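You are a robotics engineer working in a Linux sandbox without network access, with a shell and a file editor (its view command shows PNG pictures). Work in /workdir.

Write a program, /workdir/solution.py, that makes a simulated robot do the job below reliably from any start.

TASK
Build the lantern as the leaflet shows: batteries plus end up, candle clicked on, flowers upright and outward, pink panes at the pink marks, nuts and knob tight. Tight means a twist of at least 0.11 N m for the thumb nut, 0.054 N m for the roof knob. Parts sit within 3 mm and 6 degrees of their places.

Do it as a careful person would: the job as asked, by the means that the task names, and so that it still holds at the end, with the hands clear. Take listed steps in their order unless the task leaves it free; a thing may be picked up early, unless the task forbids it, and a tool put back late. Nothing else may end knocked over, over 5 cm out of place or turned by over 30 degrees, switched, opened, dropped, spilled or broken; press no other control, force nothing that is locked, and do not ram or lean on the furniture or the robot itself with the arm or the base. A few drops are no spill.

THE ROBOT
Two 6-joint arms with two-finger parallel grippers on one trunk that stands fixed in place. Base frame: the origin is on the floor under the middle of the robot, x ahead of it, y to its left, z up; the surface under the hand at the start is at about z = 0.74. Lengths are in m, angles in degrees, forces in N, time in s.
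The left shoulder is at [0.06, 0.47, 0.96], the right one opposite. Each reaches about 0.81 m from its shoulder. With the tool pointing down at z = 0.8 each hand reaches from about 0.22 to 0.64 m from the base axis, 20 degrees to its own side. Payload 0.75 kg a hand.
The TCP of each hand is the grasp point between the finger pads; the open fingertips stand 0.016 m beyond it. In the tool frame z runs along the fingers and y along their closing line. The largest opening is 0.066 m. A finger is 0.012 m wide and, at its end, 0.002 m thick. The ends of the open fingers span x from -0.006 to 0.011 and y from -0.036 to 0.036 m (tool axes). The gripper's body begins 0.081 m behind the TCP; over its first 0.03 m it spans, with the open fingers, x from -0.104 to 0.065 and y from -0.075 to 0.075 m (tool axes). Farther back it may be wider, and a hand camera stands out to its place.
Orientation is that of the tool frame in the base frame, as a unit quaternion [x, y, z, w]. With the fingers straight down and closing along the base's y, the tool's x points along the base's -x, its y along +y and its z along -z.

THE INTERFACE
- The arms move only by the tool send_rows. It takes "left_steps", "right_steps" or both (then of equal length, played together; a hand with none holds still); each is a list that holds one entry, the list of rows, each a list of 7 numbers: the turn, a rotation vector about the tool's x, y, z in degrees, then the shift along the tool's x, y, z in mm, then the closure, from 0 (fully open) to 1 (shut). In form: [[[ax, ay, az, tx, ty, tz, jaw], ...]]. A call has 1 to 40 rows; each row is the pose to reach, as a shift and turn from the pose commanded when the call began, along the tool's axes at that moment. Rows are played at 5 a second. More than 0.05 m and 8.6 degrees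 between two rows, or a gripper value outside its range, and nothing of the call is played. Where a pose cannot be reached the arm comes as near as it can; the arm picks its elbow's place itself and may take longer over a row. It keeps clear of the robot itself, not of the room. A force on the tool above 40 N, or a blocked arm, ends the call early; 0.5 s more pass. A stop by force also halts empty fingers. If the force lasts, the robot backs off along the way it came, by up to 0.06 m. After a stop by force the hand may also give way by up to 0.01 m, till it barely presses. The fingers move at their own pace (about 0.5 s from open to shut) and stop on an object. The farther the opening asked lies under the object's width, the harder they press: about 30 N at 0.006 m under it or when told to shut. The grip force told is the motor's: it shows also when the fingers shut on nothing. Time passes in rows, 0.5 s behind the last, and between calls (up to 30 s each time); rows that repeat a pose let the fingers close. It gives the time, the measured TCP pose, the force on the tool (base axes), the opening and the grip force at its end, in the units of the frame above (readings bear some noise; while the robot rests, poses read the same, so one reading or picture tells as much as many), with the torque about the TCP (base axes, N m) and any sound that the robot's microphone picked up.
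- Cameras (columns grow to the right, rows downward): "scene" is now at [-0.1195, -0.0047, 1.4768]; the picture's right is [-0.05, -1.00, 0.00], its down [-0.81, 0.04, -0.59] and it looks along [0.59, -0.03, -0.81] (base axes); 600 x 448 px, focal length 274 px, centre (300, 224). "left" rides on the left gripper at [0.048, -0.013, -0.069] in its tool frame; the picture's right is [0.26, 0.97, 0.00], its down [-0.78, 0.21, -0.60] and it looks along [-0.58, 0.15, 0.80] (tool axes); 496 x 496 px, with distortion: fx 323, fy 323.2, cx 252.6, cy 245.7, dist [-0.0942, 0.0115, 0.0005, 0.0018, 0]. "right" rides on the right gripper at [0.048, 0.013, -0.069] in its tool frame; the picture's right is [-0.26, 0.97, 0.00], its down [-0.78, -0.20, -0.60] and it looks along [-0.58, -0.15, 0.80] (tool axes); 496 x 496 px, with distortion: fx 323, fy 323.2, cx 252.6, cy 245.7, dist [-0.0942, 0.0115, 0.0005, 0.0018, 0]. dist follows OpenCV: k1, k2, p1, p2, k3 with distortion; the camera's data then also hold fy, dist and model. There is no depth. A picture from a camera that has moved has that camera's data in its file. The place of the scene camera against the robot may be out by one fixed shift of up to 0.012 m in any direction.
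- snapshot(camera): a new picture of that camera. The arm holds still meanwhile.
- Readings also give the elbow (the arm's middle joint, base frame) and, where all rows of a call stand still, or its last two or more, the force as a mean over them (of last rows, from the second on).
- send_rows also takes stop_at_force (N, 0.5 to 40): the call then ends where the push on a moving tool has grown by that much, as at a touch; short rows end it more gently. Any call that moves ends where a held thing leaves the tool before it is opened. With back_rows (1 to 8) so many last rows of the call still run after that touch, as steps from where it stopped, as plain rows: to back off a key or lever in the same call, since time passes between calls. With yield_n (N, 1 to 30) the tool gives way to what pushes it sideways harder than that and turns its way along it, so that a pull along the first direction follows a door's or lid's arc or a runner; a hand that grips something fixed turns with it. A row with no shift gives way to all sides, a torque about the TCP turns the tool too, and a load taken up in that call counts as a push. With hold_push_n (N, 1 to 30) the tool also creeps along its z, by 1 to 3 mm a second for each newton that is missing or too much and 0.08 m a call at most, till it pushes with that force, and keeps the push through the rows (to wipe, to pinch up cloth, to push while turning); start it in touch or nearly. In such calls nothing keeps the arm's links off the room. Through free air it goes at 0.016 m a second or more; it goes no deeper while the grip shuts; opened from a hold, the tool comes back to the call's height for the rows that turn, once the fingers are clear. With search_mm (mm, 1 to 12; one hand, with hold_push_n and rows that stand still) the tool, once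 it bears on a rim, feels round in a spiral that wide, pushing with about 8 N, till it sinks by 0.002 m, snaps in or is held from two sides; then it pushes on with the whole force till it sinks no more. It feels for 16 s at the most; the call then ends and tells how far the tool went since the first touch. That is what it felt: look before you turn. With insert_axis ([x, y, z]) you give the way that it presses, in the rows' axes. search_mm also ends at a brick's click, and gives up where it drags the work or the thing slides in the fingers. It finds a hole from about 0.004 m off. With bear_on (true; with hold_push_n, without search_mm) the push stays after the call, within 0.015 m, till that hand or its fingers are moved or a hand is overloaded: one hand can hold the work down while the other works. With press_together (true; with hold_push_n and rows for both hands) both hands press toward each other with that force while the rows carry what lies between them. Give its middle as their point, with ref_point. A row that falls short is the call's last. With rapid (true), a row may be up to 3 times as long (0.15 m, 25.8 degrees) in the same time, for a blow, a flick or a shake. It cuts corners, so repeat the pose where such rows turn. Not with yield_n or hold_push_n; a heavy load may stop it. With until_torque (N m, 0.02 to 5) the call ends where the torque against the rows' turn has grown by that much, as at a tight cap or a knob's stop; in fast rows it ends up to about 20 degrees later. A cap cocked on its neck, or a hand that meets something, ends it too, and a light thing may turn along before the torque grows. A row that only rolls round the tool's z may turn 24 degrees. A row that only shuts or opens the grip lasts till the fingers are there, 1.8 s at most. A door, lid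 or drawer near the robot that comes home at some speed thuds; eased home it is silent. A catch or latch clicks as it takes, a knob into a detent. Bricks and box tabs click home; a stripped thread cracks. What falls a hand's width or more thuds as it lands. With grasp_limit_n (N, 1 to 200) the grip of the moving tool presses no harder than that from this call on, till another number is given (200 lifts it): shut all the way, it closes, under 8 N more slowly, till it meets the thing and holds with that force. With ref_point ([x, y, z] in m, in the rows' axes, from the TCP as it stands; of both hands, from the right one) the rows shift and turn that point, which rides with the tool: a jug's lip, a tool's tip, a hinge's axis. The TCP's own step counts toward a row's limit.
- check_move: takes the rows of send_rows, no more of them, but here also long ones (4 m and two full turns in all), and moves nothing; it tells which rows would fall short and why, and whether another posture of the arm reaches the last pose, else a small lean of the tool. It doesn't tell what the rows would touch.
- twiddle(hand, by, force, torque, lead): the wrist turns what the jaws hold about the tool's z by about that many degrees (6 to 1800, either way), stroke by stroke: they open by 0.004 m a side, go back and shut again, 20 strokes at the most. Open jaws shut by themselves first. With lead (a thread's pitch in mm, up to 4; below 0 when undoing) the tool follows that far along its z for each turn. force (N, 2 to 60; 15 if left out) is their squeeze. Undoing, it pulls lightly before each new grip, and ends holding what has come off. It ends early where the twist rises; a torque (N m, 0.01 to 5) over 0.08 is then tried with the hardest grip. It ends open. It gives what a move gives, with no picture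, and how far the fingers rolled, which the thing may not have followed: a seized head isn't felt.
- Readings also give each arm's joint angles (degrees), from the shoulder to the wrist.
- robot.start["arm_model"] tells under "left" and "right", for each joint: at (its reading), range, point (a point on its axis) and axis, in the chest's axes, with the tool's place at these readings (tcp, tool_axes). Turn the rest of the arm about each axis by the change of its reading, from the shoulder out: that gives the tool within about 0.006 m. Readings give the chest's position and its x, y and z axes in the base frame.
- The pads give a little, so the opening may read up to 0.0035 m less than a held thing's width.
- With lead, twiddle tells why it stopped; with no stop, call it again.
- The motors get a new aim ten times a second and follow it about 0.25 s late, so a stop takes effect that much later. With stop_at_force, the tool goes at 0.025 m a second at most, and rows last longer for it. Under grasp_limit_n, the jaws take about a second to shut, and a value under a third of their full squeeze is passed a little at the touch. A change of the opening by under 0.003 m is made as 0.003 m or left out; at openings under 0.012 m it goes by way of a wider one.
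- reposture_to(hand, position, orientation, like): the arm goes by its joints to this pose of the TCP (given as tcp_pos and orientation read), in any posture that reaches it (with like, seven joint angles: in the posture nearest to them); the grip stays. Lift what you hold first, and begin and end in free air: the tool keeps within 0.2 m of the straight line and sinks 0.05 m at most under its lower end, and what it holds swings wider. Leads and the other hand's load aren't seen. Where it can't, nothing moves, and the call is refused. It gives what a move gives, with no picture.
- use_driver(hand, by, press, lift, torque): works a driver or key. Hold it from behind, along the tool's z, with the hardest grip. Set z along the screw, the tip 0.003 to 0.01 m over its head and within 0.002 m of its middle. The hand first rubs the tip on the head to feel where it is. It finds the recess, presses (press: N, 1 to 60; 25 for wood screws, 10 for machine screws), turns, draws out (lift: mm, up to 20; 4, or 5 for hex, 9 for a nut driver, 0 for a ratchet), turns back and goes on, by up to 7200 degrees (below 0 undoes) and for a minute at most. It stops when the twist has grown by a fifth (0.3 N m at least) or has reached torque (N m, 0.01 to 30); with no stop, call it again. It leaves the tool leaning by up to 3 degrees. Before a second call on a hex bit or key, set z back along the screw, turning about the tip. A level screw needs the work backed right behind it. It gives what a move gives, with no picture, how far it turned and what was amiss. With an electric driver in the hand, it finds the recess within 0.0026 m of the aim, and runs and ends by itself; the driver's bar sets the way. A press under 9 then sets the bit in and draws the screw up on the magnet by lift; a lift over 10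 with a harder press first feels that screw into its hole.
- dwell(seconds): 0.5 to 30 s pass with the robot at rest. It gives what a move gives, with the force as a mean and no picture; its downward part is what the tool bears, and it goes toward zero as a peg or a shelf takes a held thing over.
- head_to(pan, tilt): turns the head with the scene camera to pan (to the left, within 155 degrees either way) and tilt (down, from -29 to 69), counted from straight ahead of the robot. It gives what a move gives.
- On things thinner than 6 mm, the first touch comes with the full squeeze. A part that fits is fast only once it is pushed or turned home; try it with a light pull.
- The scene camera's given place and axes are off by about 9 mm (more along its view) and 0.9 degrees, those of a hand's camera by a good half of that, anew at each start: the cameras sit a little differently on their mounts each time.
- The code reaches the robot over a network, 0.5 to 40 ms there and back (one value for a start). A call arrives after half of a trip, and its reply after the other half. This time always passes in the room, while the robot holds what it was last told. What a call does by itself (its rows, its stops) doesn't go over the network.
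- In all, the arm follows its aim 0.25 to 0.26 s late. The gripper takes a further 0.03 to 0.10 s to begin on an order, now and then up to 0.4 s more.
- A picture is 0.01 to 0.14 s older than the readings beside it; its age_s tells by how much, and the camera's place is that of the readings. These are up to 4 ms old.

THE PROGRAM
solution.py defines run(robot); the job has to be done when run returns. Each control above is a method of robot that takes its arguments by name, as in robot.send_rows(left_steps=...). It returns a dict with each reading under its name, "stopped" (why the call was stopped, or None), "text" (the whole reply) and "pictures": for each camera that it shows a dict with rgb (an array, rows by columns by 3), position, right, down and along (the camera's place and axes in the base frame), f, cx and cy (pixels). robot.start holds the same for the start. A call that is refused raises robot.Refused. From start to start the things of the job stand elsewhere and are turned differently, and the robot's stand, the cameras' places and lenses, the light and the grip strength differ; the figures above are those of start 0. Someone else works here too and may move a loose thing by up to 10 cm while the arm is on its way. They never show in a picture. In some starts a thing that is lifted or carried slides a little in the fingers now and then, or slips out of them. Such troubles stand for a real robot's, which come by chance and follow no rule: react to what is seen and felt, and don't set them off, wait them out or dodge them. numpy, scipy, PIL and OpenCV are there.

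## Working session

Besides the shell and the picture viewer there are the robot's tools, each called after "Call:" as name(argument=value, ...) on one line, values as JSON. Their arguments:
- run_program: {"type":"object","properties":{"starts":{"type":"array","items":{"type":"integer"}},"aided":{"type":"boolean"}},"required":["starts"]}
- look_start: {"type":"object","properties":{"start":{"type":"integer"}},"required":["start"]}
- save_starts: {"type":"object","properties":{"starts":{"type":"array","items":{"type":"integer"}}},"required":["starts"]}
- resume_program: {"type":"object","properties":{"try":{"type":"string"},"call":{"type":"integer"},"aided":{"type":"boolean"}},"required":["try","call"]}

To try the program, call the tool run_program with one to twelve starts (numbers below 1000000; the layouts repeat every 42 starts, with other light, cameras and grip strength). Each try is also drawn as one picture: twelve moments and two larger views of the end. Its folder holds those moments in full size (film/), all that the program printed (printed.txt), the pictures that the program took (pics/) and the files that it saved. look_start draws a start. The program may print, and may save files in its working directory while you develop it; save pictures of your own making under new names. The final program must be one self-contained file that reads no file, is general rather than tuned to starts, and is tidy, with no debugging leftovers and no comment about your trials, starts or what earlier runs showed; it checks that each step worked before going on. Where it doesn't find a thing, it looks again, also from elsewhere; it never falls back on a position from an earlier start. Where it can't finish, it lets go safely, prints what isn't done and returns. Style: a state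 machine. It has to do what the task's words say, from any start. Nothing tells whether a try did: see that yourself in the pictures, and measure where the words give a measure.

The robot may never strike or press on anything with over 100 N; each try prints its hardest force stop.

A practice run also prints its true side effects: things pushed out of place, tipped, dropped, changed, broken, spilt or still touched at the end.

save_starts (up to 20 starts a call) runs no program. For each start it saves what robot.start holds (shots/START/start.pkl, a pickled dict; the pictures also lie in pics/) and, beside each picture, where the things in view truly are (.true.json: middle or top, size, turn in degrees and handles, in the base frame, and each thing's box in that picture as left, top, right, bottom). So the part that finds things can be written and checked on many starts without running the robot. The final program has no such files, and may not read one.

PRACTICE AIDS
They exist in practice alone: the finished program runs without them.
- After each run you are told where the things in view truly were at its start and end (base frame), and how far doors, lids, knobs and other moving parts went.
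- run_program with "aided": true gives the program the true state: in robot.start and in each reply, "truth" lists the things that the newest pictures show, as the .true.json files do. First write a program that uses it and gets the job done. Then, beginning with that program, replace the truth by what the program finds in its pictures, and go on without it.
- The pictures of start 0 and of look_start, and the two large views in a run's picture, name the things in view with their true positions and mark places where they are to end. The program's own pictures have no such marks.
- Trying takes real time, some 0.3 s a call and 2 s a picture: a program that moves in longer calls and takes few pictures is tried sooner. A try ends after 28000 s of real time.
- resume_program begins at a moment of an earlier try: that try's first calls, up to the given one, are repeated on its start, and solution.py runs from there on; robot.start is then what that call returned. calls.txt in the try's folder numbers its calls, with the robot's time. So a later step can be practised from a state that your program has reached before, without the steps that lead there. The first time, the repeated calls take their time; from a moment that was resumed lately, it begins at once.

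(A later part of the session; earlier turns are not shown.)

```bash
cd /workdir; cat src/s50_arm.py src/s55_cell.py src/s57_eyes.py
```

```text
from s30_vision import *


# ---------------------------------------------------------------- moving an arm

STIFFNESS = np.array([80, 225, 240, 30, 80, 9]) * 1000.0


class Trouble(Exception):
    """A step did not go as planned."""


def travel(a, b):
    """How far the hand's farthest corner moves between tool poses."""
    corners = np.array([[0, 0, 60.0], [-100, 0, -90], [0, 75, -90], [0, -75, -90]])
    return length(apply(a, corners) - apply(b, corners)).max(-1)


def subdivide(corners, step):
    """Postures along the straight joint path through the corners, about step mm apart."""
    path = [corners[0]]
    for a, b in zip(corners, corners[1:]):
        T = forward(np.linspace(a, b, 5))[0]
        path += list(np.linspace(a, b, int(travel(T[:-1], T[1:]).sum() / step) + 2)[1:])


class Arm:
    """One arm: its readings, its calibration, and commands that allow for sag and friction."""

    def __init__(self, robot, hand, kit):
        self.robot, self.hand, self.partner = robot, hand, None
        self.cal = Calibration(hand, kit)
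        self.held, self.grip, self.width = None, None, 0.0
        self.jaw = 0.0
        self.bias, self.side = np.zeros(6), np.zeros(6)
        self.friction = np.array([0.1, 0.75, 0.2, 0.1, 0.1, 0.1]) * DEG
        self.heard, self.astray = "", False
        self.read(robot.start)
        self.aim = self.q.copy()
        self.command = forward(self.q)[0]

    def read(self, reply):
        p, quaternion = (reply[f"{self.hand}_{key}"] for key in ("tcp_pos", "orientation"))
        self.q = backward(pose(1000 * np.array(p) - SHOULDER[self.hand], Rotation.from_quat(quaternion).as_matrix()))
        self.gap = 1000 * reply[f"{self.hand}_finger_gap"]
        self.force, self.torque = (np.array(reply[f"{self.hand}_{key}"]) for key in ("ft_force", "wrist_torque"))

    def call(self, control, **arguments):
        """Uses one of the robot's controls and takes both arms' readings from the reply."""
        reply = getattr(self.robot, control)(**arguments)
        self.read(reply)
        self.partner.read(reply)
        self.heard += "".join(line for line in reply["text"].splitlines() if line.startswith("heard"))
        return reply

    @property
    def tool(self):
        return self.cal.tool(self.q)

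    @property
    def shape(self):
        return gripper_shape(self.hand, self.gap)

    def sag(self, q):
        wrist = length(forward(q)[1][3, :2])
        return np.array([0, 0.0022 * wrist, 0.5, 0, 0, 0]) * DEG + self.bias

    def rows(self, commands, jaws):
        """Poses (in the shoulder's frame, as read) and closures as the argument of send_rows."""
        steps, turn = [], np.zeros(3)
        for D, jaw in zip(inverse(self.command) @ np.array(commands), jaws):
            r = rot_log(D[:3, :3])
            turn = min((r, r - 2 * np.pi * unit(r)), key=lambda v: length(v - turn))
            steps.append([float(v) for v in (*turn / DEG, *D[:3, 3], jaw)])
        return {f"{self.hand}_steps": [steps]}

    def reaches(self, postures):
        """Asks the robot whether it would follow a path of postures to the end."""
        picks = np.unique(np.linspace(0, len(postures) - 1, 36).astype(int))
        commands = [forward(q - self.sag(q))[0] for q in np.asarray(postures)[picks]]
        try:
            return "short" not in self.robot.check_move(**self.rows(commands, [self.jaw] * len(commands)))["text"]
        except self.robot.Refused:
            return False

    def send(self, commands, jaw=None, **options):
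        """Plays poses as rows; returns why the robot stopped, or None."""
        jaws = np.broadcast_to(self.jaw if jaw is None else jaw, len(commands))
        rows, last = [], self.command
        for T, closure in zip(commands, jaws):
            x = offset(T, last)
            n = int(max(length(x[:3]) / 48, length(x[3:]) / (8.3 * DEG))) + 1
            rows += [(nudged(last, x * k / n), closure) for k in range(1, n + 1)]
            last = T
        for first in range(0, len(rows), 40):
            reply = self.call("send_rows", **self.rows(*zip(*rows[first:first + 40])), **options)
            self.command, self.jaw = rows[first:first + 40][-1]
            stopped = reply["stopped"] or ("out of reach" if "out of reach" in reply["text"] else None)
            if stopped:
                self.resume()
                self.astray = True
                return stopped
        return None

    def resume(self):
        """After the robot has set its own aim, takes the present posture as the one commanded."""
        self.aim, self.side = self.q.copy(), np.zeros(6)
        self.command = forward(self.q - self.sag(self.q))[0]

    def play(self, postures, jaw=None, rest=1, strain=0.0, **options):
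        """Goes through postures, one per row, leading each moving joint by its friction and by a strain."""
        commands = []
        for q in postures:
            step = q - self.aim
            self.side = np.where(np.abs(step) > 0.04 * DEG, np.sign(step), self.side)
            self.aim = q
            commands.append(forward(q - self.sag(q) + self.side * self.friction + strain)[0])
        return self.send(commands + commands[-1:] * rest, jaw, **options)

    def strain(self, point, force):
        """How far the joints give when the hand pushes down at a point with a force."""
        return -force * self.cal.by_joints(self.aim, point)[2] / STIFFNESS

    def adapt(self, before):
        """Learns sag and friction from where a slow move through free air came to rest."""
        miss = np.clip(self.q - self.aim, -DEG, DEG) * ((self.aim - before) * self.side > 0.5 * DEG)
        self.bias += 0.2 * miss
        self.friction = np.clip(self.friction - 0.15 * miss * self.side, 0, 1.2 * DEG)

    def sweep(self, corners, speed=40.0, jaw=None):
        """A move through free air along a joint path, easing in and out."""
        path = subdivide([self.aim, *corners], 4.0)
        T = forward(path)[0]
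        turns = length(Rotation.from_matrix(T[1:, :3, :3] @ np.swapaxes(T[:-1, :3, :3], 1, 2)).as_rotvec())
        way = np.r_[0, np.cumsum(np.maximum(length(np.diff(T[:, :3, 3], axis=0)), turns / DEG * 5.5) + 1e-6)]
        n = int(way[-1] / speed) + 3
        pace = np.minimum(np.minimum(np.arange(1, n + 1), np.arange(n, 0, -1)), 3) + 0.0
        marks = np.cumsum(pace) / pace.sum() * way[-1]
        return self.play(np.stack([np.interp(marks, way, path[:, j]) for j in range(6)], 1), jaw)

    def line(self, goal, step, start=None):
        """Postures that take the tool straight to the goal."""
        start = self.cal.tool(self.aim) if start is None else start
        x = offset(goal, start)
        n = int(travel(goal, start) / step) + 1
        postures = self.cal.joints(np.array([nudged(start, x * k / n) for k in range(1, n + 1)]))
        if joint_room(postures).min() < -6 * DEG:
            raise Trouble("the arm does not reach")
        return postures

    def glide(self, goal, step=8.0, free=False, **options):
        """A straight move, step mm a row."""
        before = self.aim
        stopped = self.play(self.line(goal, step), **options)
        if free and not stopped:
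            self.adapt(before)
        return stopped

    def miss(self, goal, point):
        return apply(self.tool, point) - apply(goal, point)

    def settle(self, goal, point, tolerance=1.0, height=2.0, tries=4, correction=0.0):
        """Corrects the aim in free air until a point of the tool is read to be where the goal has it.

        Returns the correction, which is best kept for the next few millimetres.
        """
        correction = correction + np.zeros(3)
        for _ in range(tries):
            miss = self.miss(goal, point)
            miss *= np.r_[[length(miss[:2]) > tolerance] * 2, abs(miss[2]) > height]
            if not miss.any():
                break
            correction -= 0.7 * miss
            if length(correction) > 14:
                raise Trouble(f"the {self.hand} hand is held back by something")
            if self.glide(shifted(goal, correction), 4.0, rest=0):
                raise Trouble(f"the {self.hand} arm was stopped")
        return correction

    def relax(self):
        """Stops pushing on whatever the hand touches."""
        pushing = self.command
        self.resume()
        command, self.command = self.command, pushing
        self.send([command])

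    def open_to(self, gap):
        jaw = float(np.clip(1 - gap / WIDEST, 0, 1))
        if abs(jaw - self.jaw) > 0.03:
            self.send([self.command] * 2, jaw)

    def shut(self, force=200):
        self.send([self.command] * 3, 1.0, grasp_limit_n=force)

    def repose(self, q):
        """Commands a posture outright, which also makes the commanded pose known again."""
        self.aim, self.side, self.astray = q, np.zeros(6), False
        self.command = forward(q - self.sag(q))[0]
        self.call("reposture_to", hand=self.hand, position=list((self.command[:3, 3] + SHOULDER[self.hand]) / 1000),
                  orientation=list(Rotation.from_matrix(self.command[:3, :3]).as_quat()))
from s50_arm import *


# ---------------------------------------------------------------- the work cell: room to move, and looking

class Cell:
    """Both arms and all that is known to be around them."""

    def __init__(self, robot, kit):
        self.robot, self.kit = robot, kit
        self.arms = [Arm(robot, hand, kit) for hand in HANDS]
        self.arms[0].partner, self.arms[1].partner = self.arms[::-1]
        surroundings = Shape()
        surroundings.solid(apply(inverse(kit), cuboid((-200, 175), (-700, 700), (700, 845))), 40)
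        surroundings.solid([(x, y, z) for x, z in ((215, TABLE), (270, 270), (400, TABLE)) for y in (-200, 200)], 20)
        self.racks, self.ground = (racks_shape(), np.eye(4)), (ground_shape(), np.eye(4))
        self.fixed = [self.racks, self.ground, (surroundings, np.eye(4))]
        self.base = Part(BASE, np.eye(4))
        self.parts = [self.base]
        self.random = np.random.default_rng(0)

    def snapshot(self, camera):
        return Picture(self.robot.snapshot(camera=camera)["pictures"][camera])

    def holder(self, part):
        return next((arm for arm in self.arms if arm.held is part), None)

    def things(self, without=()):
        """All that stands still."""
        held = [arm.held for arm in self.arms]
        return self.fixed + [(p.shape, p.pose) for p in self.parts if p.pose is not None and p not in held and p not in without]

    def burden(self, arm, without=()):
        """A forearm, its gripper and what that holds, as things."""
        load = [(arm.held.shape, arm.tool @ arm.grip)] if arm.held and arm.held not in without else []
        return [(FOREARM_SHAPE, arm.cal.forearm(arm.q)), (arm.shape, arm.tool)] + load

    def room(self, arm, q, enough=25.0, reserved=()):
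        """The clearance of the arm, with what it holds, in each of the postures."""
        other = arm.partner
        things, T = self.things() + self.burden(other) + list(reserved), arm.cal.tool(q)
        gap = np.minimum(clearance(arm.shape, T, things, enough), clearance(FOREARM_SHAPE, arm.cal.forearm(q), things, enough))
        if arm.held:
            gap = np.minimum(gap, clearance(arm.held.shape, T @ arm.grip, things, enough))
        return np.minimum(gap, self.elbow_room(arm, q, other.q))

    def apart(self, arm, q):
        """The clearance between the arm in each of the postures and the other arm."""
        things = self.burden(arm.partner)
        return np.minimum.reduce([clearance(arm.shape, arm.cal.tool(q), things, 60.0), self.elbow_room(arm, q, arm.partner.q) + 15,
                                  clearance(FOREARM_SHAPE, arm.cal.forearm(q), things, 60.0)])

    def elbow_room(self, arm, q, other_q):
        """The clearance between the two arms' links."""
        blend = np.array([[np.interp(t, range(4), row) for row in np.eye(4)] for t in np.r_[0.5, 0.75, np.linspace(1, 3, 9)]])
        mine, theirs = (blend @ a.cal.skeleton(np.atleast_2d(joints)) for a, joints in ((arm, q), (arm.partner, other_q)))
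        return length(mine[:, :, None] - theirs[:, None]).min((1, 2)) - 85

    def route(self, arm, goal, margin=20.0):
        """The corners of a joint path to the goal that keeps clear of everything, or None."""
        start = arm.aim
        ends = self.room(arm, np.array([start, goal]), margin)
        if ends[1] < 0.5:
            return None

        def clear(corners):
            path = subdivide([start, *corners], 10.0)
            T = arm.cal.tool(path)
            need = np.minimum.reduce([ends[0] - 1 + 0.2 * travel(T, T[0]), ends[1] - 1 + 0.2 * travel(T, T[-1]), 0 * T[:, 0, 0] + margin])
            return all((self.room(arm, path[k::3], margin) >= need[k::3]).all() for k in range(min(3, len(path))))

        def escapes(q):
            T = arm.cal.tool(q)
            moves = [h * UP - d * T[:3, 2] for h, d in ((40, 0), (0, 50), (90, 0), (60, 50), (140, 40))]
            firsts = [[]] + [[v] for v in arm.cal.joints(shifted(T, np.array(moves))) if joint_room(v) > -5 * DEG]
            return firsts + [way + [(way or [q])[-1] - (0, a * DEG, 0, 0, 0, 0)] for way in firsts[:3] for a in (10, 22, 40)]

        options = [a + b[::-1] + [goal] for a in escapes(start) for b in escapes(goal)]
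        options.sort(key=lambda c: np.abs(np.diff([start, *c], axis=0) * (2, 2, 1.5, 0.6, 0.6, 0.4)).max(1).sum() + 0.1 * len(c))
        for _ in range(60):
            via = (start + goal) / 2 + self.random.normal((0, -20, 0, 0, 0, 0), (15, 15, 20, 30, 25, 40)) * DEG
            ways = escapes(start), escapes(goal)
            first, last = (way[self.random.integers(len(way))] for way in ways)
            options.append(first + [np.clip(via, JOINT_LOW, JOINT_HIGH)] + last[::-1] + [goal])
        free = itertools.islice((corners for corners in options if clear(corners)), 4)
        return next((corners for corners in free if arm.reaches(subdivide([start, *corners], 25.0))), None)

    def try_going(self, arm, goal, margin=20.0):
        """Moves an arm to a posture round all that is in the way, if there is such a way."""
        if arm.astray and self.room(arm, arm.q[None])[0] > 15:
            arm.repose(arm.q)
        corners = self.route(arm, goal, margin)
        stopped = corners and arm.sweep(corners, 28.0 if arm.held else 40.0)
        if stopped:
            raise Trouble(f"the {arm.hand} arm was stopped: {stopped}")
        return bool(corners)

    def go(self, arm, goal):
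        """Moves an arm to a posture; the other one makes way if it must and can."""
        other = arm.partner
        if not other.held and not self.parked(other):
            if self.apart(arm, goal)[0] > 40 and self.try_going(arm, goal):
                return
            self.park(other)
        if not self.try_going(arm, goal) and not self.try_going(arm, goal, 9.0):
            raise Trouble(f"no free way for the {arm.hand} arm")

    def rest_posture(self, arm):
        return np.array([-8 if arm.hand == "left" else 8, -28, 105, 0, 75, 0]) * DEG

    def parked(self, arm):
        return np.abs(arm.aim - self.rest_posture(arm)).max() < 3 * DEG

    def park(self, arm):
        if not self.parked(arm) and not any(self.try_going(arm, self.rest_posture(arm), margin) for margin in (20.0, 6.0)):
            raise Trouble(f"the {arm.hand} arm cannot withdraw")

from s55_cell import *


# ---------------------------------------------------------------- looking with the hands' cameras

class Eyes:
    """Takes pictures, and by them keeps both arms' calibration and the base's place up to date (a Kalman filter)."""

    def __init__(self, cell):
        self.cell = cell
        self.cov = np.diag(np.r_[Calibration.DOUBT, Calibration.DOUBT, 3, 3, 1.5 * DEG] ** 2)
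        self.looks = dict.fromkeys(HANDS, 0)

    def columns(self, arm):
        return slice(0, 18) if arm.hand == "left" else slice(18, 36)

    def disturb(self, shift=2.0):
        """The base lies loose on the mat, and may have been moved."""
        self.cov[36:, 36:] += np.diag([shift, shift, 0.5 * shift * DEG]) ** 2

    def update(self, H, S, found, info):
        """Takes in a fit whose prior S came from the unknowns by H; without info only the estimate moves."""
        gain = self.cov @ H.T @ np.linalg.inv(S)
        x = gain @ found
        if info is not None:
            self.cov = self.cov - gain @ (S - np.linalg.inv(np.linalg.inv(S) + info)) @ gain.T
            self.cov = (self.cov + self.cov.T) / 2
        for arm in self.cell.arms:
            arm.cal.adjust(x[self.columns(arm)])
        centre = self.cell.base.pose[:3, 3]
        move = pose(centre + np.r_[x[36:38], 0], rot_z(x[38])) @ pose(-centre)
        for part in self.cell.parts:
            if part.built:
                part.pose = move @ part.pose

    def see_fingers(self, arm, picture):
        """The fingers' edges tell where the camera sits on the tool."""
        H = np.zeros((6, 39))
        H[:, self.columns(arm)][:, 12:] = -lever(-arm.cal.mount[:3, 3])
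        S = H @ self.cov @ H.T + spread(0.3, 0.02)
        T, info, share, _ = Fit([(picture, arm.cal.mount, [])], [(finger_edges(arm.gap), np.eye(4))]).solve(np.eye(4), S)
        if share > 0.55:
            self.update(H, S, offset(T, np.eye(4)), info)

    def see_landmark(self, arm, picture, on_base, wider=1.0):
        """Fits the base or the racks; returns the share of their edges found, or None if too few are in sight."""
        cell = self.cell
        for rough in (True, False):
            C = arm.cal.camera(arm.q)
            back = inverse(C)
            group = [(p.shape, p.pose) for p in cell.parts if p.built and p.kind in (BASE, FRAME)] if on_base else [cell.racks]
            place = group[0][1]
            H = np.zeros((6, 39))
            H[:, self.columns(arm)] = -arm.cal.slopes(arm.q)
            if on_base:
                H[:, 36:] = lever(C[:3, 3] - place[:3, 3])[:, [0, 1, 5]]
            H = turned(back[:3, :3]) @ H
            S = H @ self.cov @ H.T + spread(0.35, 0.09)
            others = [t for t in cell.things() if t is not cell.ground and all(t[1] is not T for _, T in group)]
            others += [t for a in cell.arms for t in cell.burden(a)]
            fit = Fit([(picture, np.eye(4), [(s, back @ T) for s, T in others])], [(s, back @ T) for s, T in group])
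            T, info, share, count = fit.solve(np.eye(4), S, 10 if self.looks[arm.hand] < 2 else 3)
            if count < (60 if np.trace(S[:3, :3]) < 100 else 200):
                return None
            if share < 0.5:
                return share
            found = offset(T, np.eye(4))
            rough = rough and length(found[3:]) > DEG
            self.update(H, S, found, None if rough else info)
            if not rough:
                picture.camera = (cell.base.pose if on_base else place) @ inverse(T @ back @ place)
                return share

    def look(self, arm, picture=None):
        """Takes a picture with an arm's camera and finds where it was taken from."""
        cell = self.cell
        picture = picture or cell.snapshot(arm.hand)
        if not arm.held and self.looks[arm.hand] < 5:
            self.see_fingers(arm, picture)
        zeros = np.arange(39)[self.columns(arm)][6:12]
        self.cov[zeros, zeros] += (0.008 * DEG) ** 2
        picture.camera = arm.cal.camera(arm.q)
        order = (True, False) if self.looks[arm.hand] < 3 else (False, True)
        picture.shares = {on_base: self.see_landmark(arm, picture, on_base) for on_base in order}
        self.looks[arm.hand] += (picture.shares[True] or 0) >= 0.5
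        picture.hands = [t for a in cell.arms for t in cell.burden(a, cell.parts)]
        return picture

    def viewpoints(self, arm, target, points, distances, elevation, avoid, seen_through, reserved):
        """Free postures from which the camera, aimed at the target, sees most points, not along the lines to avoid."""
        cell = self.cell
        heading, dip, roll, distance = combinations(np.arange(0, 360, 20) * DEG, np.arange(10, 90, 12) * DEG,
                                                    np.arange(0, 360, 30) * DEG, distances)
        R = aimed(heading, np.pi / 2 - dip, roll)
        sight = R[..., 2]
        cameras = pose(target - distance[:, None] * sight, R @ rot_x(-14 * DEG))
        q = arm.cal.joints(cameras @ inverse(arm.cal.mount))
        cost = 2.5 * np.abs(dip - elevation * DEG) + 0.25 * np.abs(q - arm.aim).sum(1) + 0.002 * distance
        for line in avoid:
            cost += 3 * np.abs(sight @ unit(line)) ** 2
        order = np.flatnonzero(joint_room(q) > 3 * DEG)
        order = order[np.argsort(cost[order])]
        things, found = cell.things(seen_through) + cell.burden(arm.partner, seen_through), []
        for batch in np.array_split(order, len(order) // 40 + 1):
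            if not len(batch) or len(found) > 100 or (len(found) > 5 and cost[batch[0]] > min(found)[0]):
                break
            for k in batch[cell.room(arm, q[batch], 22.0, reserved) >= 22]:
                eye, Q = cameras[k, :3, 3], apply(inverse(cameras[k]), points)
                hidden = np.abs(Q[:, :2]).max(1) > 0.75 * Q[:, 2]
                for shape, T in things + [(arm.shape, arm.cal.tool(q[k])), (FOREARM_SHAPE, arm.cal.forearm(q[k]))]:
                    hidden |= shape.hides(apply(inverse(T), eye), apply(inverse(T), points - 2 * sight[k]))
                found.append((cost[k] + 8 * hidden.mean(), k))
        return [q[k] for _, k in sorted(found)]

    def watch(self, arm, target, points, elevation=30, avoid=(), seen_through=(), distances=(160, 210, 270), reserved=()):
        """Takes a picture of the points from a good place, or returns None."""
        arm.open_to(WIDEST)
        postures = self.viewpoints(arm, np.asarray(target, float), np.asarray(points, float), distances, elevation, avoid, seen_through, reserved)
        for q in postures[:2] + postures[2:20:4]:
            if self.cell.try_going(arm, q):
                return self.look(arm)
        return None

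    def base_marks(self):
        return apply(self.cell.base.pose, np.vstack([square(0, 0, DECK + 1, 150, 150), ring(0, 0, DECK + 1, 70, 4)]))

    def measure(self, part, pictures, prior, cov, keep=3):
        """Fits a part's pose to pictures; returns the pose and the share of its edges that were found."""
        others = [thing for thing in self.cell.things([part]) if thing is not self.cell.ground]
        fit = Fit([(p, p.camera, others + p.hands) for p in pictures], [(part.shape, np.eye(4))])
        T, _, share, count = fit.solve(prior, cov, keep)
        return T, share if count >= 25 else 0.0
```

```bash
cd /workdir; cat src/s60_plan.py
```

```text
from s57_eyes import *


# ---------------------------------------------------------------- choosing grips

NEVER = 1e3
HOVER = 12.0


class Stance:
    """How an arm holds a part at one place: the poses, and the way in and out for the open hand."""

    def __init__(self, arm, part_pose, tool, width, opening, way, cost):
        self.arm, self.part_pose, self.tool, self.width = arm, part_pose, tool, width
        self.opening, self.way, self.cost = opening, way, cost


class Stroke:
    """A grip on a round part and the angles about the upright between which the arm can swing it, clockwise."""

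    def __init__(self, arm, grip, width, first, angle, cost):
        self.arm, self.grip, self.width, self.first, self.angle, self.cost = arm, grip, width, first, angle, cost

    def tools(self, centre, start=0.0, end=1.0, sink=0.0):
        """The tool's poses, about 7.5 degrees apart, along a share of the stroke."""
        share = np.linspace(0, 1, int(abs(end - start) * self.angle / (7.4 * DEG)) + 2)
        angles = self.first - (start + (end - start) * share) * self.angle
        return pose(centre - sink * share[:, None] * UP, rot_z(angles)) @ self.grip

    def postures(self, *way):
        return self.arm.cal.joints(self.tools(*way))


def reach_cost(q):
    room = joint_room(q)
    return np.where(room > 0, 5 * np.exp(-np.maximum(room, 0) / (3 * DEG)) + np.exp(-np.maximum(room, 0) / (12 * DEG)), NEVER)


def gap_cost(gap, least):
    return np.where(gap > least, 3 * np.exp(-np.maximum(gap - least, 0) / 4), NEVER)


class Planner:
    """Finds a chain of grips that brings a part to its place, by hand-overs or set-downs if need be."""

    def __init__(self, cell):
        self.cell = cell

    def stances(self, arm, part, places, tools, widths, rise, play):
        """For each grip the best stance with the part at one of the places, or None.

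        The hand must be able to rise by rise with the part, and to come and go opened by play.
        """
        things, itself = self.cell.things([part]), [(part.shape, np.eye(4))]
        best = [None] * len(tools)
        for width in np.unique(widths):
            g, v = combinations(np.flatnonzero(widths == width), range(len(places)))
            T = places[v] @ tools[g]
            heights = np.linspace(0, rise, int(rise / 30) + 2)
            cost = np.max([reach_cost(arm.cal.joints(shifted(T, h * UP))) for h in (0, rise)], 0)
            g, v, T, cost = (a[cost < NEVER] for a in (g, v, T, cost))
            opening = min(WIDEST, width + play)
            hand, gap = gripper_shape(arm.hand, opening), np.full(len(T), 14.0)
            gap = np.minimum(gap, clearance(FOREARM_SHAPE, arm.cal.forearm(arm.cal.joints(T)), things, 22.0) - 8) if len(T) else gap
            for shape, h in [(hand, 0)] + [(gripper_shape(arm.hand, width), h) for h in heights[1:]]:
                k = np.flatnonzero(gap > 0)
                if len(k):
                    gap[k] = np.minimum(gap[k], clearance(shape, shifted(T[k], h * UP), things, 14.0) + (h > 0))
            g, v, T, cost, gap = (a[gap > 0] for a in (g, v, T, cost, gap))
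            if not len(T):
                continue
            upward = unit(UP - T[:, 2, 1:2] * T[:, :3, 1])
            for way in (-T[:, :3, 2], unit(upward - T[:, :3, 2]), upward):
                free = gap
                for d in (12, 25, 45):
                    free = np.minimum(free, clearance(hand, shifted(T, d * way), things, 14.0) + 0.05 * d)
                free = np.where(clearance(hand, inverse(places[v]) @ shifted(T, 45 * way), itself, 8.0) < 2, -1, free)
                total = np.maximum(cost, reach_cost(arm.cal.joints(shifted(T, 45 * way)))) + gap_cost(free, 0.5)
                for k in np.flatnonzero(total < NEVER):
                    if best[g[k]] is None or total[k] < best[g[k]].cost - 0.05:
                        best[g[k]] = Stance(arm, places[v[k]], T[k], width, opening, way[k], total[k])
        return best

    def ranked(self, part, places, rise, play):
        """(arm, number of the grip, stance) for all grips that serve at one of the places, best first."""
        kind, found = part.kind, []
        for arm in self.cell.arms:
            for g, stance in enumerate(self.stances(arm, part, places, kind.tools, kind.widths, rise, play)):
                if stance:
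                    stance.cost += kind.costs[g] / 2
                    found.append((arm, g, stance))
        return sorted(found, key=lambda entry: entry[2].cost)

    def meeting(self, part, giver, held, width, taker, g):
        """Where and how the taker can get grip g on a part that the giver holds by the tool pose held."""
        kind = part.kind
        wanted = kind.variants(np.eye(4)) @ kind.tools[g]
        opening = min(WIDEST, kind.widths[g] + 16)
        mine, theirs = gripper_shape(giver.hand, min(WIDEST, width + 12)), gripper_shape(taker.hand, opening)
        gap = np.min([clearance(theirs, wanted @ pose((0, 0, -d)), [(mine, held)], 12.0) for d in (0, 20)], 0)
        best = None, NEVER
        for k in np.argsort(-gap, kind="stable")[:6]:
            if gap[k] < 3:
                break
            heading, pitch, roll, x, y = combinations(np.arange(-100, 101, 20) * DEG, np.arange(10, 111, 20) * DEG,
                                                      np.arange(0, 360, 30) * DEG, (400, 470), (-120, 0, 120))
            toward = -1 if giver.hand == "left" else 1
            T = inverse(self.cell.kit) @ pose(np.c_[x, y, 1060 + 0 * x], aimed(toward * 70 * DEG + heading, pitch, roll))
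            place = T @ inverse(held)
            q_giver, q_taker = giver.cal.joints(T), taker.cal.joints(place @ wanted[k])
            cost = (gap_cost(gap[k], 3) + reach_cost(q_giver) + reach_cost(q_taker) + 0.5 * (1 - place[:, 2, 2])
                    + reach_cost(taker.cal.joints(place @ wanted[k] @ pose((0, 0, -50))))
                    + reach_cost(giver.cal.joints(T @ pose((0, 0, -50)))))
            for n in np.argsort(cost)[:8]:
                if cost[n] < best[1] and self.cell.elbow_room(giver, q_giver[n], q_taker[n])[0] > 15:
                    things = self.cell.things([part])
                    if min(clearance(shape, at, things)[0] for shape, at in
                           ((mine, T[n]), (theirs, place[n] @ wanted[k]), (part.shape, place[n]))) > 22:
                        tool = place[n] @ wanted[k]
                        best = (q_giver[n], Stance(taker, place[n], tool, kind.widths[g], opening, -tool[:3, 2], cost[n])), cost[n]
        return best

    def free_spots(self, part):
        """Poses in which the part can stand on the mat with the most room around it."""
        x, y = combinations(np.arange(MAT[0] + 30, MAT[1] - 20, 15), np.arange(MAT[2] + 40, MAT[3] - 30, 15))
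        spots = pose(np.c_[x, y, 0 * x])
        things = [thing for thing in self.cell.things([part]) if thing is not self.cell.ground]
        merit = clearance(part.shape, spots, things, 45.0) - 0.04 * np.abs(y + self.cell.kit[1, 3])
        chosen = []
        while len(chosen) < 5 and merit.max() > -5:
            chosen.append(spots[merit.argmax()])
            merit[length(spots[:, :3, 3] - chosen[-1][:3, 3]) < 60] = -9
        return chosen

    def strokes(self, arm, part, centre):
        """For each grip from above, the widest turn that the arm can give a round part at centre; best first."""
        kind, n, step, found = part.kind, 48, 7.5 * DEG, []
        things = self.cell.things([part])
        for tool, width in zip(kind.tools, kind.widths):
            pitch = angle_between(tool[:3, 2], -UP)
            T = pose(centre, rot_z(np.arange(n) * step)) @ tool
            q = arm.cal.joints(T)
            room = np.minimum(joint_room(q), joint_room(arm.cal.joints(shifted(T, 14 * UP))))
            k = np.flatnonzero(room > 3 * DEG)
            if pitch > 65 * DEG or not len(k):
                continue
            free = np.zeros(n, bool)
            free[k] = np.minimum(clearance(gripper_shape(arm.hand, width + 11), T[k], things, 5.0) + 8,
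                                 clearance(FOREARM_SHAPE, arm.cal.forearm(q[k]), things, 12.0)) > 9
            joined = free & np.roll(free, -1) & (np.abs(q - np.roll(q, -1, 0)).max(1) < 20 * DEG)
            runs = [next((m for m in range(20) if not joined[(first + m) % n]), 20) for first in range(n)]
            first = max(range(n), key=lambda i: (runs[i], room[np.arange(i, i + runs[i] + 1) % n].min()))
            if runs[first] > 4:
                found.append(Stroke(arm, tool, width, (first + runs[first]) * step, runs[first] * step, 20 / runs[first] + 0.5 * pitch))
        return sorted(found, key=lambda stroke: stroke.cost)

    def first_step(self, part, goal):
        """The next move of the cheapest chain for a part: (name of the state, what it needs)."""
        kind = part.kind
        ends = self.ranked(part, goal.places, goal.rise, goal.play)
        holder = self.cell.holder(part)
        if holder:
            held = inverse(holder.grip)
            direct = self.stances(holder, part, goal.places, held[None], np.array([holder.width]), goal.rise, goal.play)[0]
            begins = [(holder, held, holder.width, 0.0, direct, None)]
        else:
            direct = {(arm, g): stance for arm, g, stance in ends}
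            begins = [(arm, kind.tools[g], kind.widths[g], stance.cost, direct.get((arm, g)), stance)
                      for arm, g, stance in self.ranked(part, kind.variants(part.pose), 30, 14)]
        best = min([(cost + end.cost, ("place", end), pick) for _, _, _, cost, end, pick in begins if end],
                   key=lambda chain: chain[0], default=(NEVER, None, None))
        for extra, step in ((4, self.by_hand_over), (5, self.by_set_down), (9, self.by_two_hand_overs)):
            if best[0] > extra + 1 and begins and ends and not (holder and direct):
                chains = [(cost + extra, *rest) for cost, *rest in step(part, begins, ends, best[0] - extra)]
                best = min([best] + chains, key=lambda chain: chain[0])
        if best[1] is None:
            raise Trouble(f"found no way to bring the {kind.name} to its place")
        self.chain = best
        return best[1] if holder else ("pick", best[2])

    def by_hand_over(self, part, begins, ends, bound):
        pairs = [(begin[3] + end[2].cost, begin, end) for begin in begins for end in ends if begin[0] is not end[0]]
        pairs.sort(key=lambda pair: pair[0] - 0.02 * min(60, length(apply(pair[1][1], PAD) - apply(part.kind.tools[pair[2][1]], PAD)))
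                   - angle_between(pair[1][1][:3, 2], part.kind.tools[pair[2][1]][:3, 2]) / 2)
        found = 0
        for cost, (giver, held, width, _, _, pick), (taker, g, _) in pairs[:300]:
            if cost < bound and found < 6:
                meeting, more = self.meeting(part, giver, held, width, taker, g)
                if meeting:
                    found += 1
                    yield cost + more, ("hand_over", meeting), pick

    def by_two_hand_overs(self, part, begins, ends, bound):
        kind = part.kind
        for giver, held, width, cost, _, pick in begins[:3]:
            taker = giver.partner
            for g in np.argsort(kind.tools[:, :3, 2] @ held[:3, 2] - 0.01 * length(kind.tools[:, :3, 3] - held[:3, 3]))[:40:4]:
                meeting, more = self.meeting(part, giver, held, width, taker, g)
                if meeting:
                    onward = self.by_hand_over(part, [(taker, kind.tools[g], kind.widths[g], cost + more, None, None)], ends, bound)
                    for total, _, _ in itertools.islice(onward, 1):
                        yield total, ("hand_over", meeting), pick
                        return

    def by_set_down(self, part, begins, ends, bound):
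        kind = part.kind
        if kind in (POST, BATTERY, FRAME, *PANES):
            return
        for spot in self.free_spots(part):
            places, onward, there = kind.variants(spot), NEVER, []
            for arm in self.cell.arms:
                grips = [(g, end) for owner, g, end in ends if owner is arm][:12]
                mine = [begin for begin in begins if begin[0] is arm][:12]
                if grips:
                    index = [g for g, _ in grips]
                    again = self.stances(arm, part, places, kind.tools[index], kind.widths[index], 30, 14)
                    onward = min([onward] + [stance.cost + end.cost for stance, (_, end) in zip(again, grips) if stance])
                if mine:
                    there += zip(mine, self.stances(arm, part, places, *(np.array([begin[n] for begin in mine]) for n in (1, 2)), 30, 10))
            for begin, stance in there:
                if stance and onward < bound:
                    yield begin[3] + stance.cost + onward, ("set_down", stance), begin[5]


class Goal:
    """Where a part belongs, against a part built in before it.

    It meets the mouth of its seat depth above that pose, and is let go drop above it with the fingers opened by play.
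    """

    def __init__(self, kind, parent, relative, depth, drop=0.0, play=8.0, hover=HOVER):
        self.kind, self.parent, self.relative = kind, parent, relative
        self.depth, self.drop, self.play, self.rise = depth, drop, play, depth - drop + hover

    @property
    def pose(self):
        T = self.parent.pose @ self.relative
        return pose(T[:3, 3], turn_onto(T[:3, 2], UP) @ T[:3, :3])

    @property
    def places(self):
        return self.kind.variants(shifted(self.pose, self.drop * UP))
```

```bash
cd /workdir; cat src/s70_skills.py
```

```text
from s60_plan import *


# ---------------------------------------------------------------- handling parts

def note(*words):
    print(*[np.round(w, 2) if isinstance(w, (float, np.ndarray)) else w for w in words])


def show(x):
    return np.r_[x[:3], x[3:] / DEG]


def swept(arm, opening, tools):
    """The room that an arm needs along some poses of its tool, as things."""
    forearms = arm.cal.forearm(arm.cal.joints(np.array(tools)[::2]))
    return [(gripper_shape(arm.hand, opening), T) for T in tools] + [(FOREARM_SHAPE, T) for T in forearms]


class Skills:
    """Picking, passing on and putting down parts, each checked by the readings and the cameras."""

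    def __init__(self, cell, eyes, planner):
        self.cell, self.eyes, self.planner = cell, eyes, planner

    def approach(self, stance, tool):
        """Brings the open hand from where it waits round the part."""
        arm, near = stance.arm, shifted(tool, 14 * stance.way)
        if arm.glide(near, 6.0, free=True):
            raise Trouble("the hand was stopped on its way to a part")
        tool_aim = shifted(tool, arm.settle(near, PAD, 1.5, 3.0, 2) * 0.5)
        arm.glide(tool_aim, 3.0)
        for _ in range(3):
            miss = arm.miss(tool, PAD)
            if length(miss) < 2:
                break
            tool_aim = shifted(tool_aim, -0.7 * np.clip(miss, -4, 4))
            arm.glide(tool_aim, 3.0, rest=0)
        note("  approach miss", arm.miss(tool, PAD))

    def grasp(self, part, stance, T):
        """Shuts the hand on a part that is at T."""
        arm = stance.arm
        arm.shut()
        note("  gap", arm.gap, "of", stance.width)
        if not -5 < arm.gap - stance.width < 3 or arm.gap < 0.3:
            arm.open_to(stance.opening)
            self.withdraw(stance)
            return False
        grip, nominal = inverse(arm.tool) @ T, inverse(stance.tool) @ stance.part_pose
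        pinch = apply(inverse(nominal), PAD)
        R = turn_onto(grip[:3, :3] @ nominal[1, :3], np.array([0, 1.0, 0])) @ grip[:3, :3]
        arm.held, arm.width, arm.grip = part, stance.width, pose(apply(grip, pinch) * (1, 0, 1) - R @ pinch, R)
        return True

    def withdraw(self, stance):
        arm = stance.arm
        arm.glide(shifted(arm.cal.tool(arm.aim), 45 * stance.way), 6.0, free=True)

    def feel(self, arm, pictures=(), loose=1.0):
        """Finds how the held part sits in the fingers, by the hand's own camera and any other pictures."""
        pictures = [self.eyes.look(arm), *[p for p in pictures if p]]
        prior = arm.tool @ arm.grip
        J = lever(prior[:3, 3] - apply(arm.tool, PAD)) @ turned(arm.tool[:3, :3])
        T, share = self.eyes.measure(arm.held, pictures, prior, J @ spread((2 * loose, 0.6, 2 * loose), (1.5, 4 * loose, 1.5)) @ J.T)
        note("  in hand", share, show(np.linalg.solve(J, offset(T, prior))), [{k: v and round(v, 2) for k, v in p.shares.items()} for p in pictures], show(offset(self.cell.base.pose, np.eye(4)))[[0, 1, 5]])
        if share > 0.35:
            arm.grip = inverse(arm.tool) @ T
        return share > 0.35

    def pick(self, part, stance):
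        arm, cell = stance.arm, self.cell
        arm.open_to(stance.opening)
        cell.go(arm, arm.cal.joints(shifted(stance.tool, 45 * stance.way)))
        T, share = self.eyes.measure(part, [self.eyes.look(arm)], stance.part_pose, spread((1.5, 1.5, 0.5), (1, 1, 1.5)))
        note("  before grasp", share, show(offset(T, stance.part_pose)))
        if share < 0.35:
            raise Trouble(f"the {part.kind.name} is not where it was")
        part.pose = T
        self.approach(stance, T @ inverse(stance.part_pose) @ stance.tool)
        if not self.grasp(part, stance, T):
            raise Trouble(f"missed the {part.kind.name}")
        arm.glide(shifted(arm.cal.tool(arm.aim), 32 * UP), 5.0, free=True)
        self.feel(arm)

    def hand_over(self, part, q, stance):
        cell, taker = self.cell, stance.arm
        giver = taker.partner
        cell.park(taker)
        cell.go(giver, q)
        grip = inverse(stance.part_pose) @ stance.tool
        taker.open_to(stance.opening)
        cell.go(taker, taker.cal.joints(giver.tool @ giver.grip @ grip @ pose((0, 0, -50))))
        self.feel(giver, [self.eyes.look(taker)])
        T = giver.tool @ giver.grip
        self.approach(stance, T @ grip)
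        if not self.grasp(part, stance, giver.tool @ giver.grip):
            raise Trouble(f"missed the {part.kind.name}")
        giver.held = None
        giver.open_to(giver.width + 12)
        giver.glide(giver.cal.tool(giver.aim) @ pose((0, 0, -50)), 6.0, free=True)
        self.feel(taker, [self.eyes.look(giver)])

    def present(self, goal, stance, above):
        """Brings the held part over its seat and the other camera beside it; returns that camera's picture, or None."""
        cell, arm = self.cell, stance.arm
        top = goal.drop + goal.rise
        cell.go(arm, arm.cal.joints(above(top)))
        mouth = goal.pose[:3, 3] + goal.depth * UP
        rim = apply(shifted(goal.pose, goal.depth * UP), np.vstack([goal.kind.foot, goal.kind.foot + 14 * UP]))
        way = [above(h) for h in np.linspace(top, goal.drop - 4, 4)]
        way.append(shifted(way[-1], 45 * stance.way))
        postures, reserved = arm.cal.joints(np.array(way)), swept(arm, stance.opening, way)
        side = self.eyes.watch(arm.partner, mouth - 0.2 * (mouth[2] - 60) * UP, np.vstack([rim, self.eyes.base_marks()]), 30,
                               [(mouth - arm.cal.camera(arm.q)[:3, 3]) * (1, 1, 0)], [arm.held], reserved=reserved)
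        if side and arm.reaches(postures):
            return side
        cell.park(arm.partner)
        return None

    def seek(self, arm, target, point, aside, sunk=3.0, weights=np.diag([1, 1, 0])):
        """Lowers a point of the held part into the mouth that it has reached at target(0), dragging it over the rim if need be."""
        for drag in range(3):
            arm.glide(shifted(target(aside), -(sunk + 3) * UP) @ inverse(arm.grip), 1.0 if drag else 2.0)
            miss = apply(arm.tool @ arm.grip, point) - apply(target(0 * aside), point)
            note("  entered", miss)
            if miss[2] < -sunk:
                return aside
            miss = weights @ miss
            aside = aside - unit(miss) * (length(miss) + 1.0)
        return None

    def align(self, arm, T, point, heights):
        """Comes down over the pose T by stages, centring a point of the held part; returns the correction needed."""
        aside = np.zeros(3)
        for h in heights:
            tool = shifted(T, h * UP) @ inverse(arm.grip)
            arm.glide(shifted(tool, 0.5 * aside), 3.0, free=not aside.any())
            aside = arm.settle(tool, apply(arm.grip, point), 0.8 if h == heights[-1] else 1.3, 3.0, correction=0.5 * aside) * (1, 1, 0)
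            note("  hover miss", arm.miss(tool, apply(arm.grip, point)), aside)
        return aside

    def enter(self, arm, goal, mouth):
        aside = self.align(arm, mouth, np.zeros(3), [4])
        return self.seek(arm, lambda d: shifted(mouth, d), np.zeros(3), aside, min(3.0, goal.depth / 2, goal.depth - goal.drop)) is not None

    def enter_grooves(self, arm, mouth, side):
        """A pane goes in with one corner first, is pushed to the bottom of that groove, and then gets the other corner in."""
        first, second = np.array([0, -side * 43.5, 0]), np.array([0, side * 43.5, 0])
        normal, along = mouth[:3, 0], side * mouth[:3, 1]
        weights = np.outer(normal, normal) + 0.3 * np.outer(along, along)
        leaning = shifted(mouth @ pose(first, rot_x(side * 6 * DEG)) @ pose(-first), 1.5 * along)
        aside = self.align(arm, leaning, first, [16, 4])
        aside = self.seek(arm, lambda d: shifted(leaning, d), first, aside, 3.0, weights)
        if aside is None:
            return False
        arm.glide(shifted(leaning, aside - 4 * along - 6 * UP) @ inverse(arm.grip), 1.5)
        level = shifted(mouth @ pose(second, rot_x(side * 2 * DEG)) @ pose(-second), aside - 2 * along)

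        def swung(d):
            return shifted(level @ pose(first, rot_z(-side * (d @ normal) / 87)) @ pose(-first), (d @ along) * along)

        return self.seek(arm, swung, second, np.zeros(3), 3.0, weights) is not None

    def place(self, part, goal, stance):
        eyes, arm = self.eyes, stance.arm
        variant = inverse(shifted(goal.pose, goal.drop * UP)) @ stance.part_pose

        def above(h):
            return shifted(goal.pose @ variant, h * UP) @ inverse(arm.grip)

        side = self.present(goal, stance, above)
        for attempt in range(6):
            self.feel(arm, [side])
            mouth = above(goal.depth) @ arm.grip
            entered = self.enter_grooves(arm, mouth, (-1) ** attempt) if goal.kind in PANES else self.enter(arm, goal, mouth)
            eyes.disturb(1.0)
            if entered and goal.kind in PANES:
                arm.glide(above(goal.depth - 14), 2.0)
                self.feel(arm, [side and eyes.look(arm.partner)])
                entered = apply(arm.tool @ arm.grip, goal.kind.foot)[:, 2].max() < mouth[2, 3] - 4
            if entered:
                break
            arm.glide(above(goal.drop + goal.rise - 4), 4.0)
            side = side and eyes.look(arm.partner)
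        else:
            raise Trouble(f"the {part.kind.name} does not go in")
        if goal.drop - 4 < goal.depth - 6:
            arm.glide(above(goal.drop - 4), 5.0)
        note("  down", arm.miss(above(0), arm.grip[:3, 3]))
        eyes.disturb()

    def click(self, arm):
        """Presses the held part straight down, harder and harder, until it is heard to snap home."""
        arm.heard = ""
        point, q = (arm.tool @ arm.grip)[:3, 3], arm.q.copy()
        arm.aim = q
        for force in (8, 14, 20, 25, 30, 35, 40):
            arm.play([q] * 2, strain=arm.strain(point, force))
            note("  press", force, (arm.tool @ arm.grip)[:3, 3] - point, arm.force)
            if "snap" in arm.heard:
                break
        self.eyes.disturb(3.0)
        return "snap" in arm.heard

    def release(self, stance):
        arm = stance.arm
        part = arm.held
        arm.relax()
        part.pose, arm.held = arm.tool @ arm.grip, None
        arm.open_to(stance.opening)
        self.withdraw(stance)

    def gauge(self, part, goal, arms):
        """Finds a nut or knob on its thread; returns how high it stands over its seat."""
        self.eyes.disturb(1.5)
        pictures = [self.eyes.look(arm) for arm in arms]
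        prior = pose(np.r_[goal.pose[:2, 3], part.pose[2, 3]])
        T, share = self.eyes.measure(part, pictures, prior, spread((0.7, 0.7, 1.5), 1))
        if share < 0.3:
            raise Trouble(f"the {part.kind.name} is not on its thread")
        part.pose = pose(T[:3, 3])
        return T[2, 3] - goal.pose[2, 3]

    def regrip(self, stroke, centre, start, end, force):
        """Swings the open hand back from one share of the stroke to another and grips with the force."""
        arm = stroke.arm
        arm.open_to(stroke.width + 11)
        if arm.play(stroke.postures(centre + 0.5 * UP, start, end)):
            raise Trouble("the turning hand was stopped")
        if force:
            arm.shut(force)
            if abs(arm.gap - stroke.width) > 4:
                raise Trouble("the turning hand missed its grip")

    def run_down(self, part, goal, stroke, cameras):
        """Turns a nut or knob with a light grip, stroke by stroke, until it sits on its seat and sinks no more."""
        arm, strokes = stroke.arm, int(np.ceil(250 * DEG / stroke.angle))
        heights = [self.gauge(part, goal, cameras)]
        while len(heights) < 3 or heights[-3] - heights[-1] > 0.45:
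            home = -self.cell.base.pose[:3, 3]
            for _ in range(strokes):
                self.regrip(stroke, part.pose[:3, 3], 1, 0, 12)
                if arm.play(stroke.postures(part.pose[:3, 3] + 0.5 * UP + min(0.1, 0.8 / length(home)) * home, 0, 1, 1.5)):
                    raise Trouble("the turning hand was stopped")
            arm.open_to(stroke.width + 11)
            heights.append(self.gauge(part, goal, cameras))
            note("  height", heights[-1], part.pose[:2, 3] - goal.pose[:2, 3], show(offset(self.cell.base.pose, np.eye(4)))[[0, 1, 5]])
        if heights[-1] > 1.2:
            raise Trouble(f"the {part.kind.name} does not run down its thread")

    def twists(self, stroke, centre, shares):
        """Turns on step by step, and yields the twist about the upright that is read after each step."""
        arm = stroke.arm
        for start, end in zip(shares, shares[1:]):
            if arm.play(stroke.postures(centre, start, end)[1:]):
                raise Trouble("the turning hand was stopped")
            yield arm.torque @ arm.tool[:3, 2] / arm.tool[2, 2]

    def tighten(self, part, goal, stroke, cameras, needed):
        """Turns with the hardest grip, in small steps, until the twist is well over what is needed; returns that twist."""
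        arm, best = stroke.arm, 0.0
        shares = 0.5 + np.arange(-5, 6) * min(0.1, 4 * DEG / stroke.angle)
        self.regrip(stroke, part.pose[:3, 3], 1, shares[0], 0)
        idle = np.median(list(self.twists(stroke, part.pose[:3, 3], shares[::2])))
        for _ in range(4):
            self.regrip(stroke, part.pose[:3, 3], shares[-1], shares[0], 200)
            last = 0.0
            for twist in self.twists(stroke, part.pose[:3, 3], shares):
                best, last = max(best, min(last, twist - idle)), twist - idle
                self.eyes.disturb(3); self.eyes.look(cameras[0]); note("    twist", last, idle, show(offset(self.cell.base.pose, np.eye(4)))[[0, 1, 5]], [t["yaw"] for t in self.cell.robot.truth if length(np.array(t["centre"]) * 1e3 - apply(self.cell.kit, part.middle)) < 10])
                if best > 1.5 * needed:
                    break
            arm.open_to(stroke.width + 11)
            self.gauge(part, goal, cameras)
            if best > 1.5 * needed:
                break
        if best < needed:
            raise Trouble(f"the {part.kind.name} does not get tight")
        return best

    def take_up(self, stroke, part):
        """Brings the open hand round a nut or knob, at the end of its stroke."""
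        arm = stroke.arm
        tool = stroke.tools(part.pose[:3, 3])[-1]
        arm.open_to(stroke.width + 11)
        self.cell.go(arm, arm.cal.joints(shifted(tool, 14 * UP - 12 * tool[:3, 2])))
        return tool

    def screw(self, part, goal):
        cell = self.cell
        stroke = min((s for arm in cell.arms for s in self.planner.strokes(arm, part, goal.pose[:3, 3])[:1]), key=lambda s: s.cost)
        arm, centre = stroke.arm, part.pose[:3, 3]
        note("  stroke", arm.hand, stroke.first / DEG, stroke.angle / DEG, angle_between(stroke.grip[:3, 2], -UP) / DEG)
        tool = self.take_up(stroke, part)
        marks = np.vstack([apply(part.pose, ring(0, 0, 6, 11, 8)), self.eyes.base_marks()])
        side = self.eyes.watch(arm.partner, centre - 30 * UP, marks, 15, seen_through=[part], reserved=swept(arm, 40, stroke.tools(centre)[::2]))
        if not side or not arm.reaches(stroke.postures(centre, 1, 0)):
            cell.park(arm.partner)
            side = None
        cameras = [arm.partner, arm] if side else [arm]
        self.gauge(part, goal, cameras)
        arm.glide(stroke.tools(part.pose[:3, 3])[-1], 3.0, free=True)
        self.run_down(part, goal, stroke, cameras)
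        self.tighten(part, goal, stroke, cameras, 0.11)
        arm.glide(shifted(arm.cal.tool(arm.aim), 14 * UP - 12 * tool[:3, 2]), 5.0, free=True)
```

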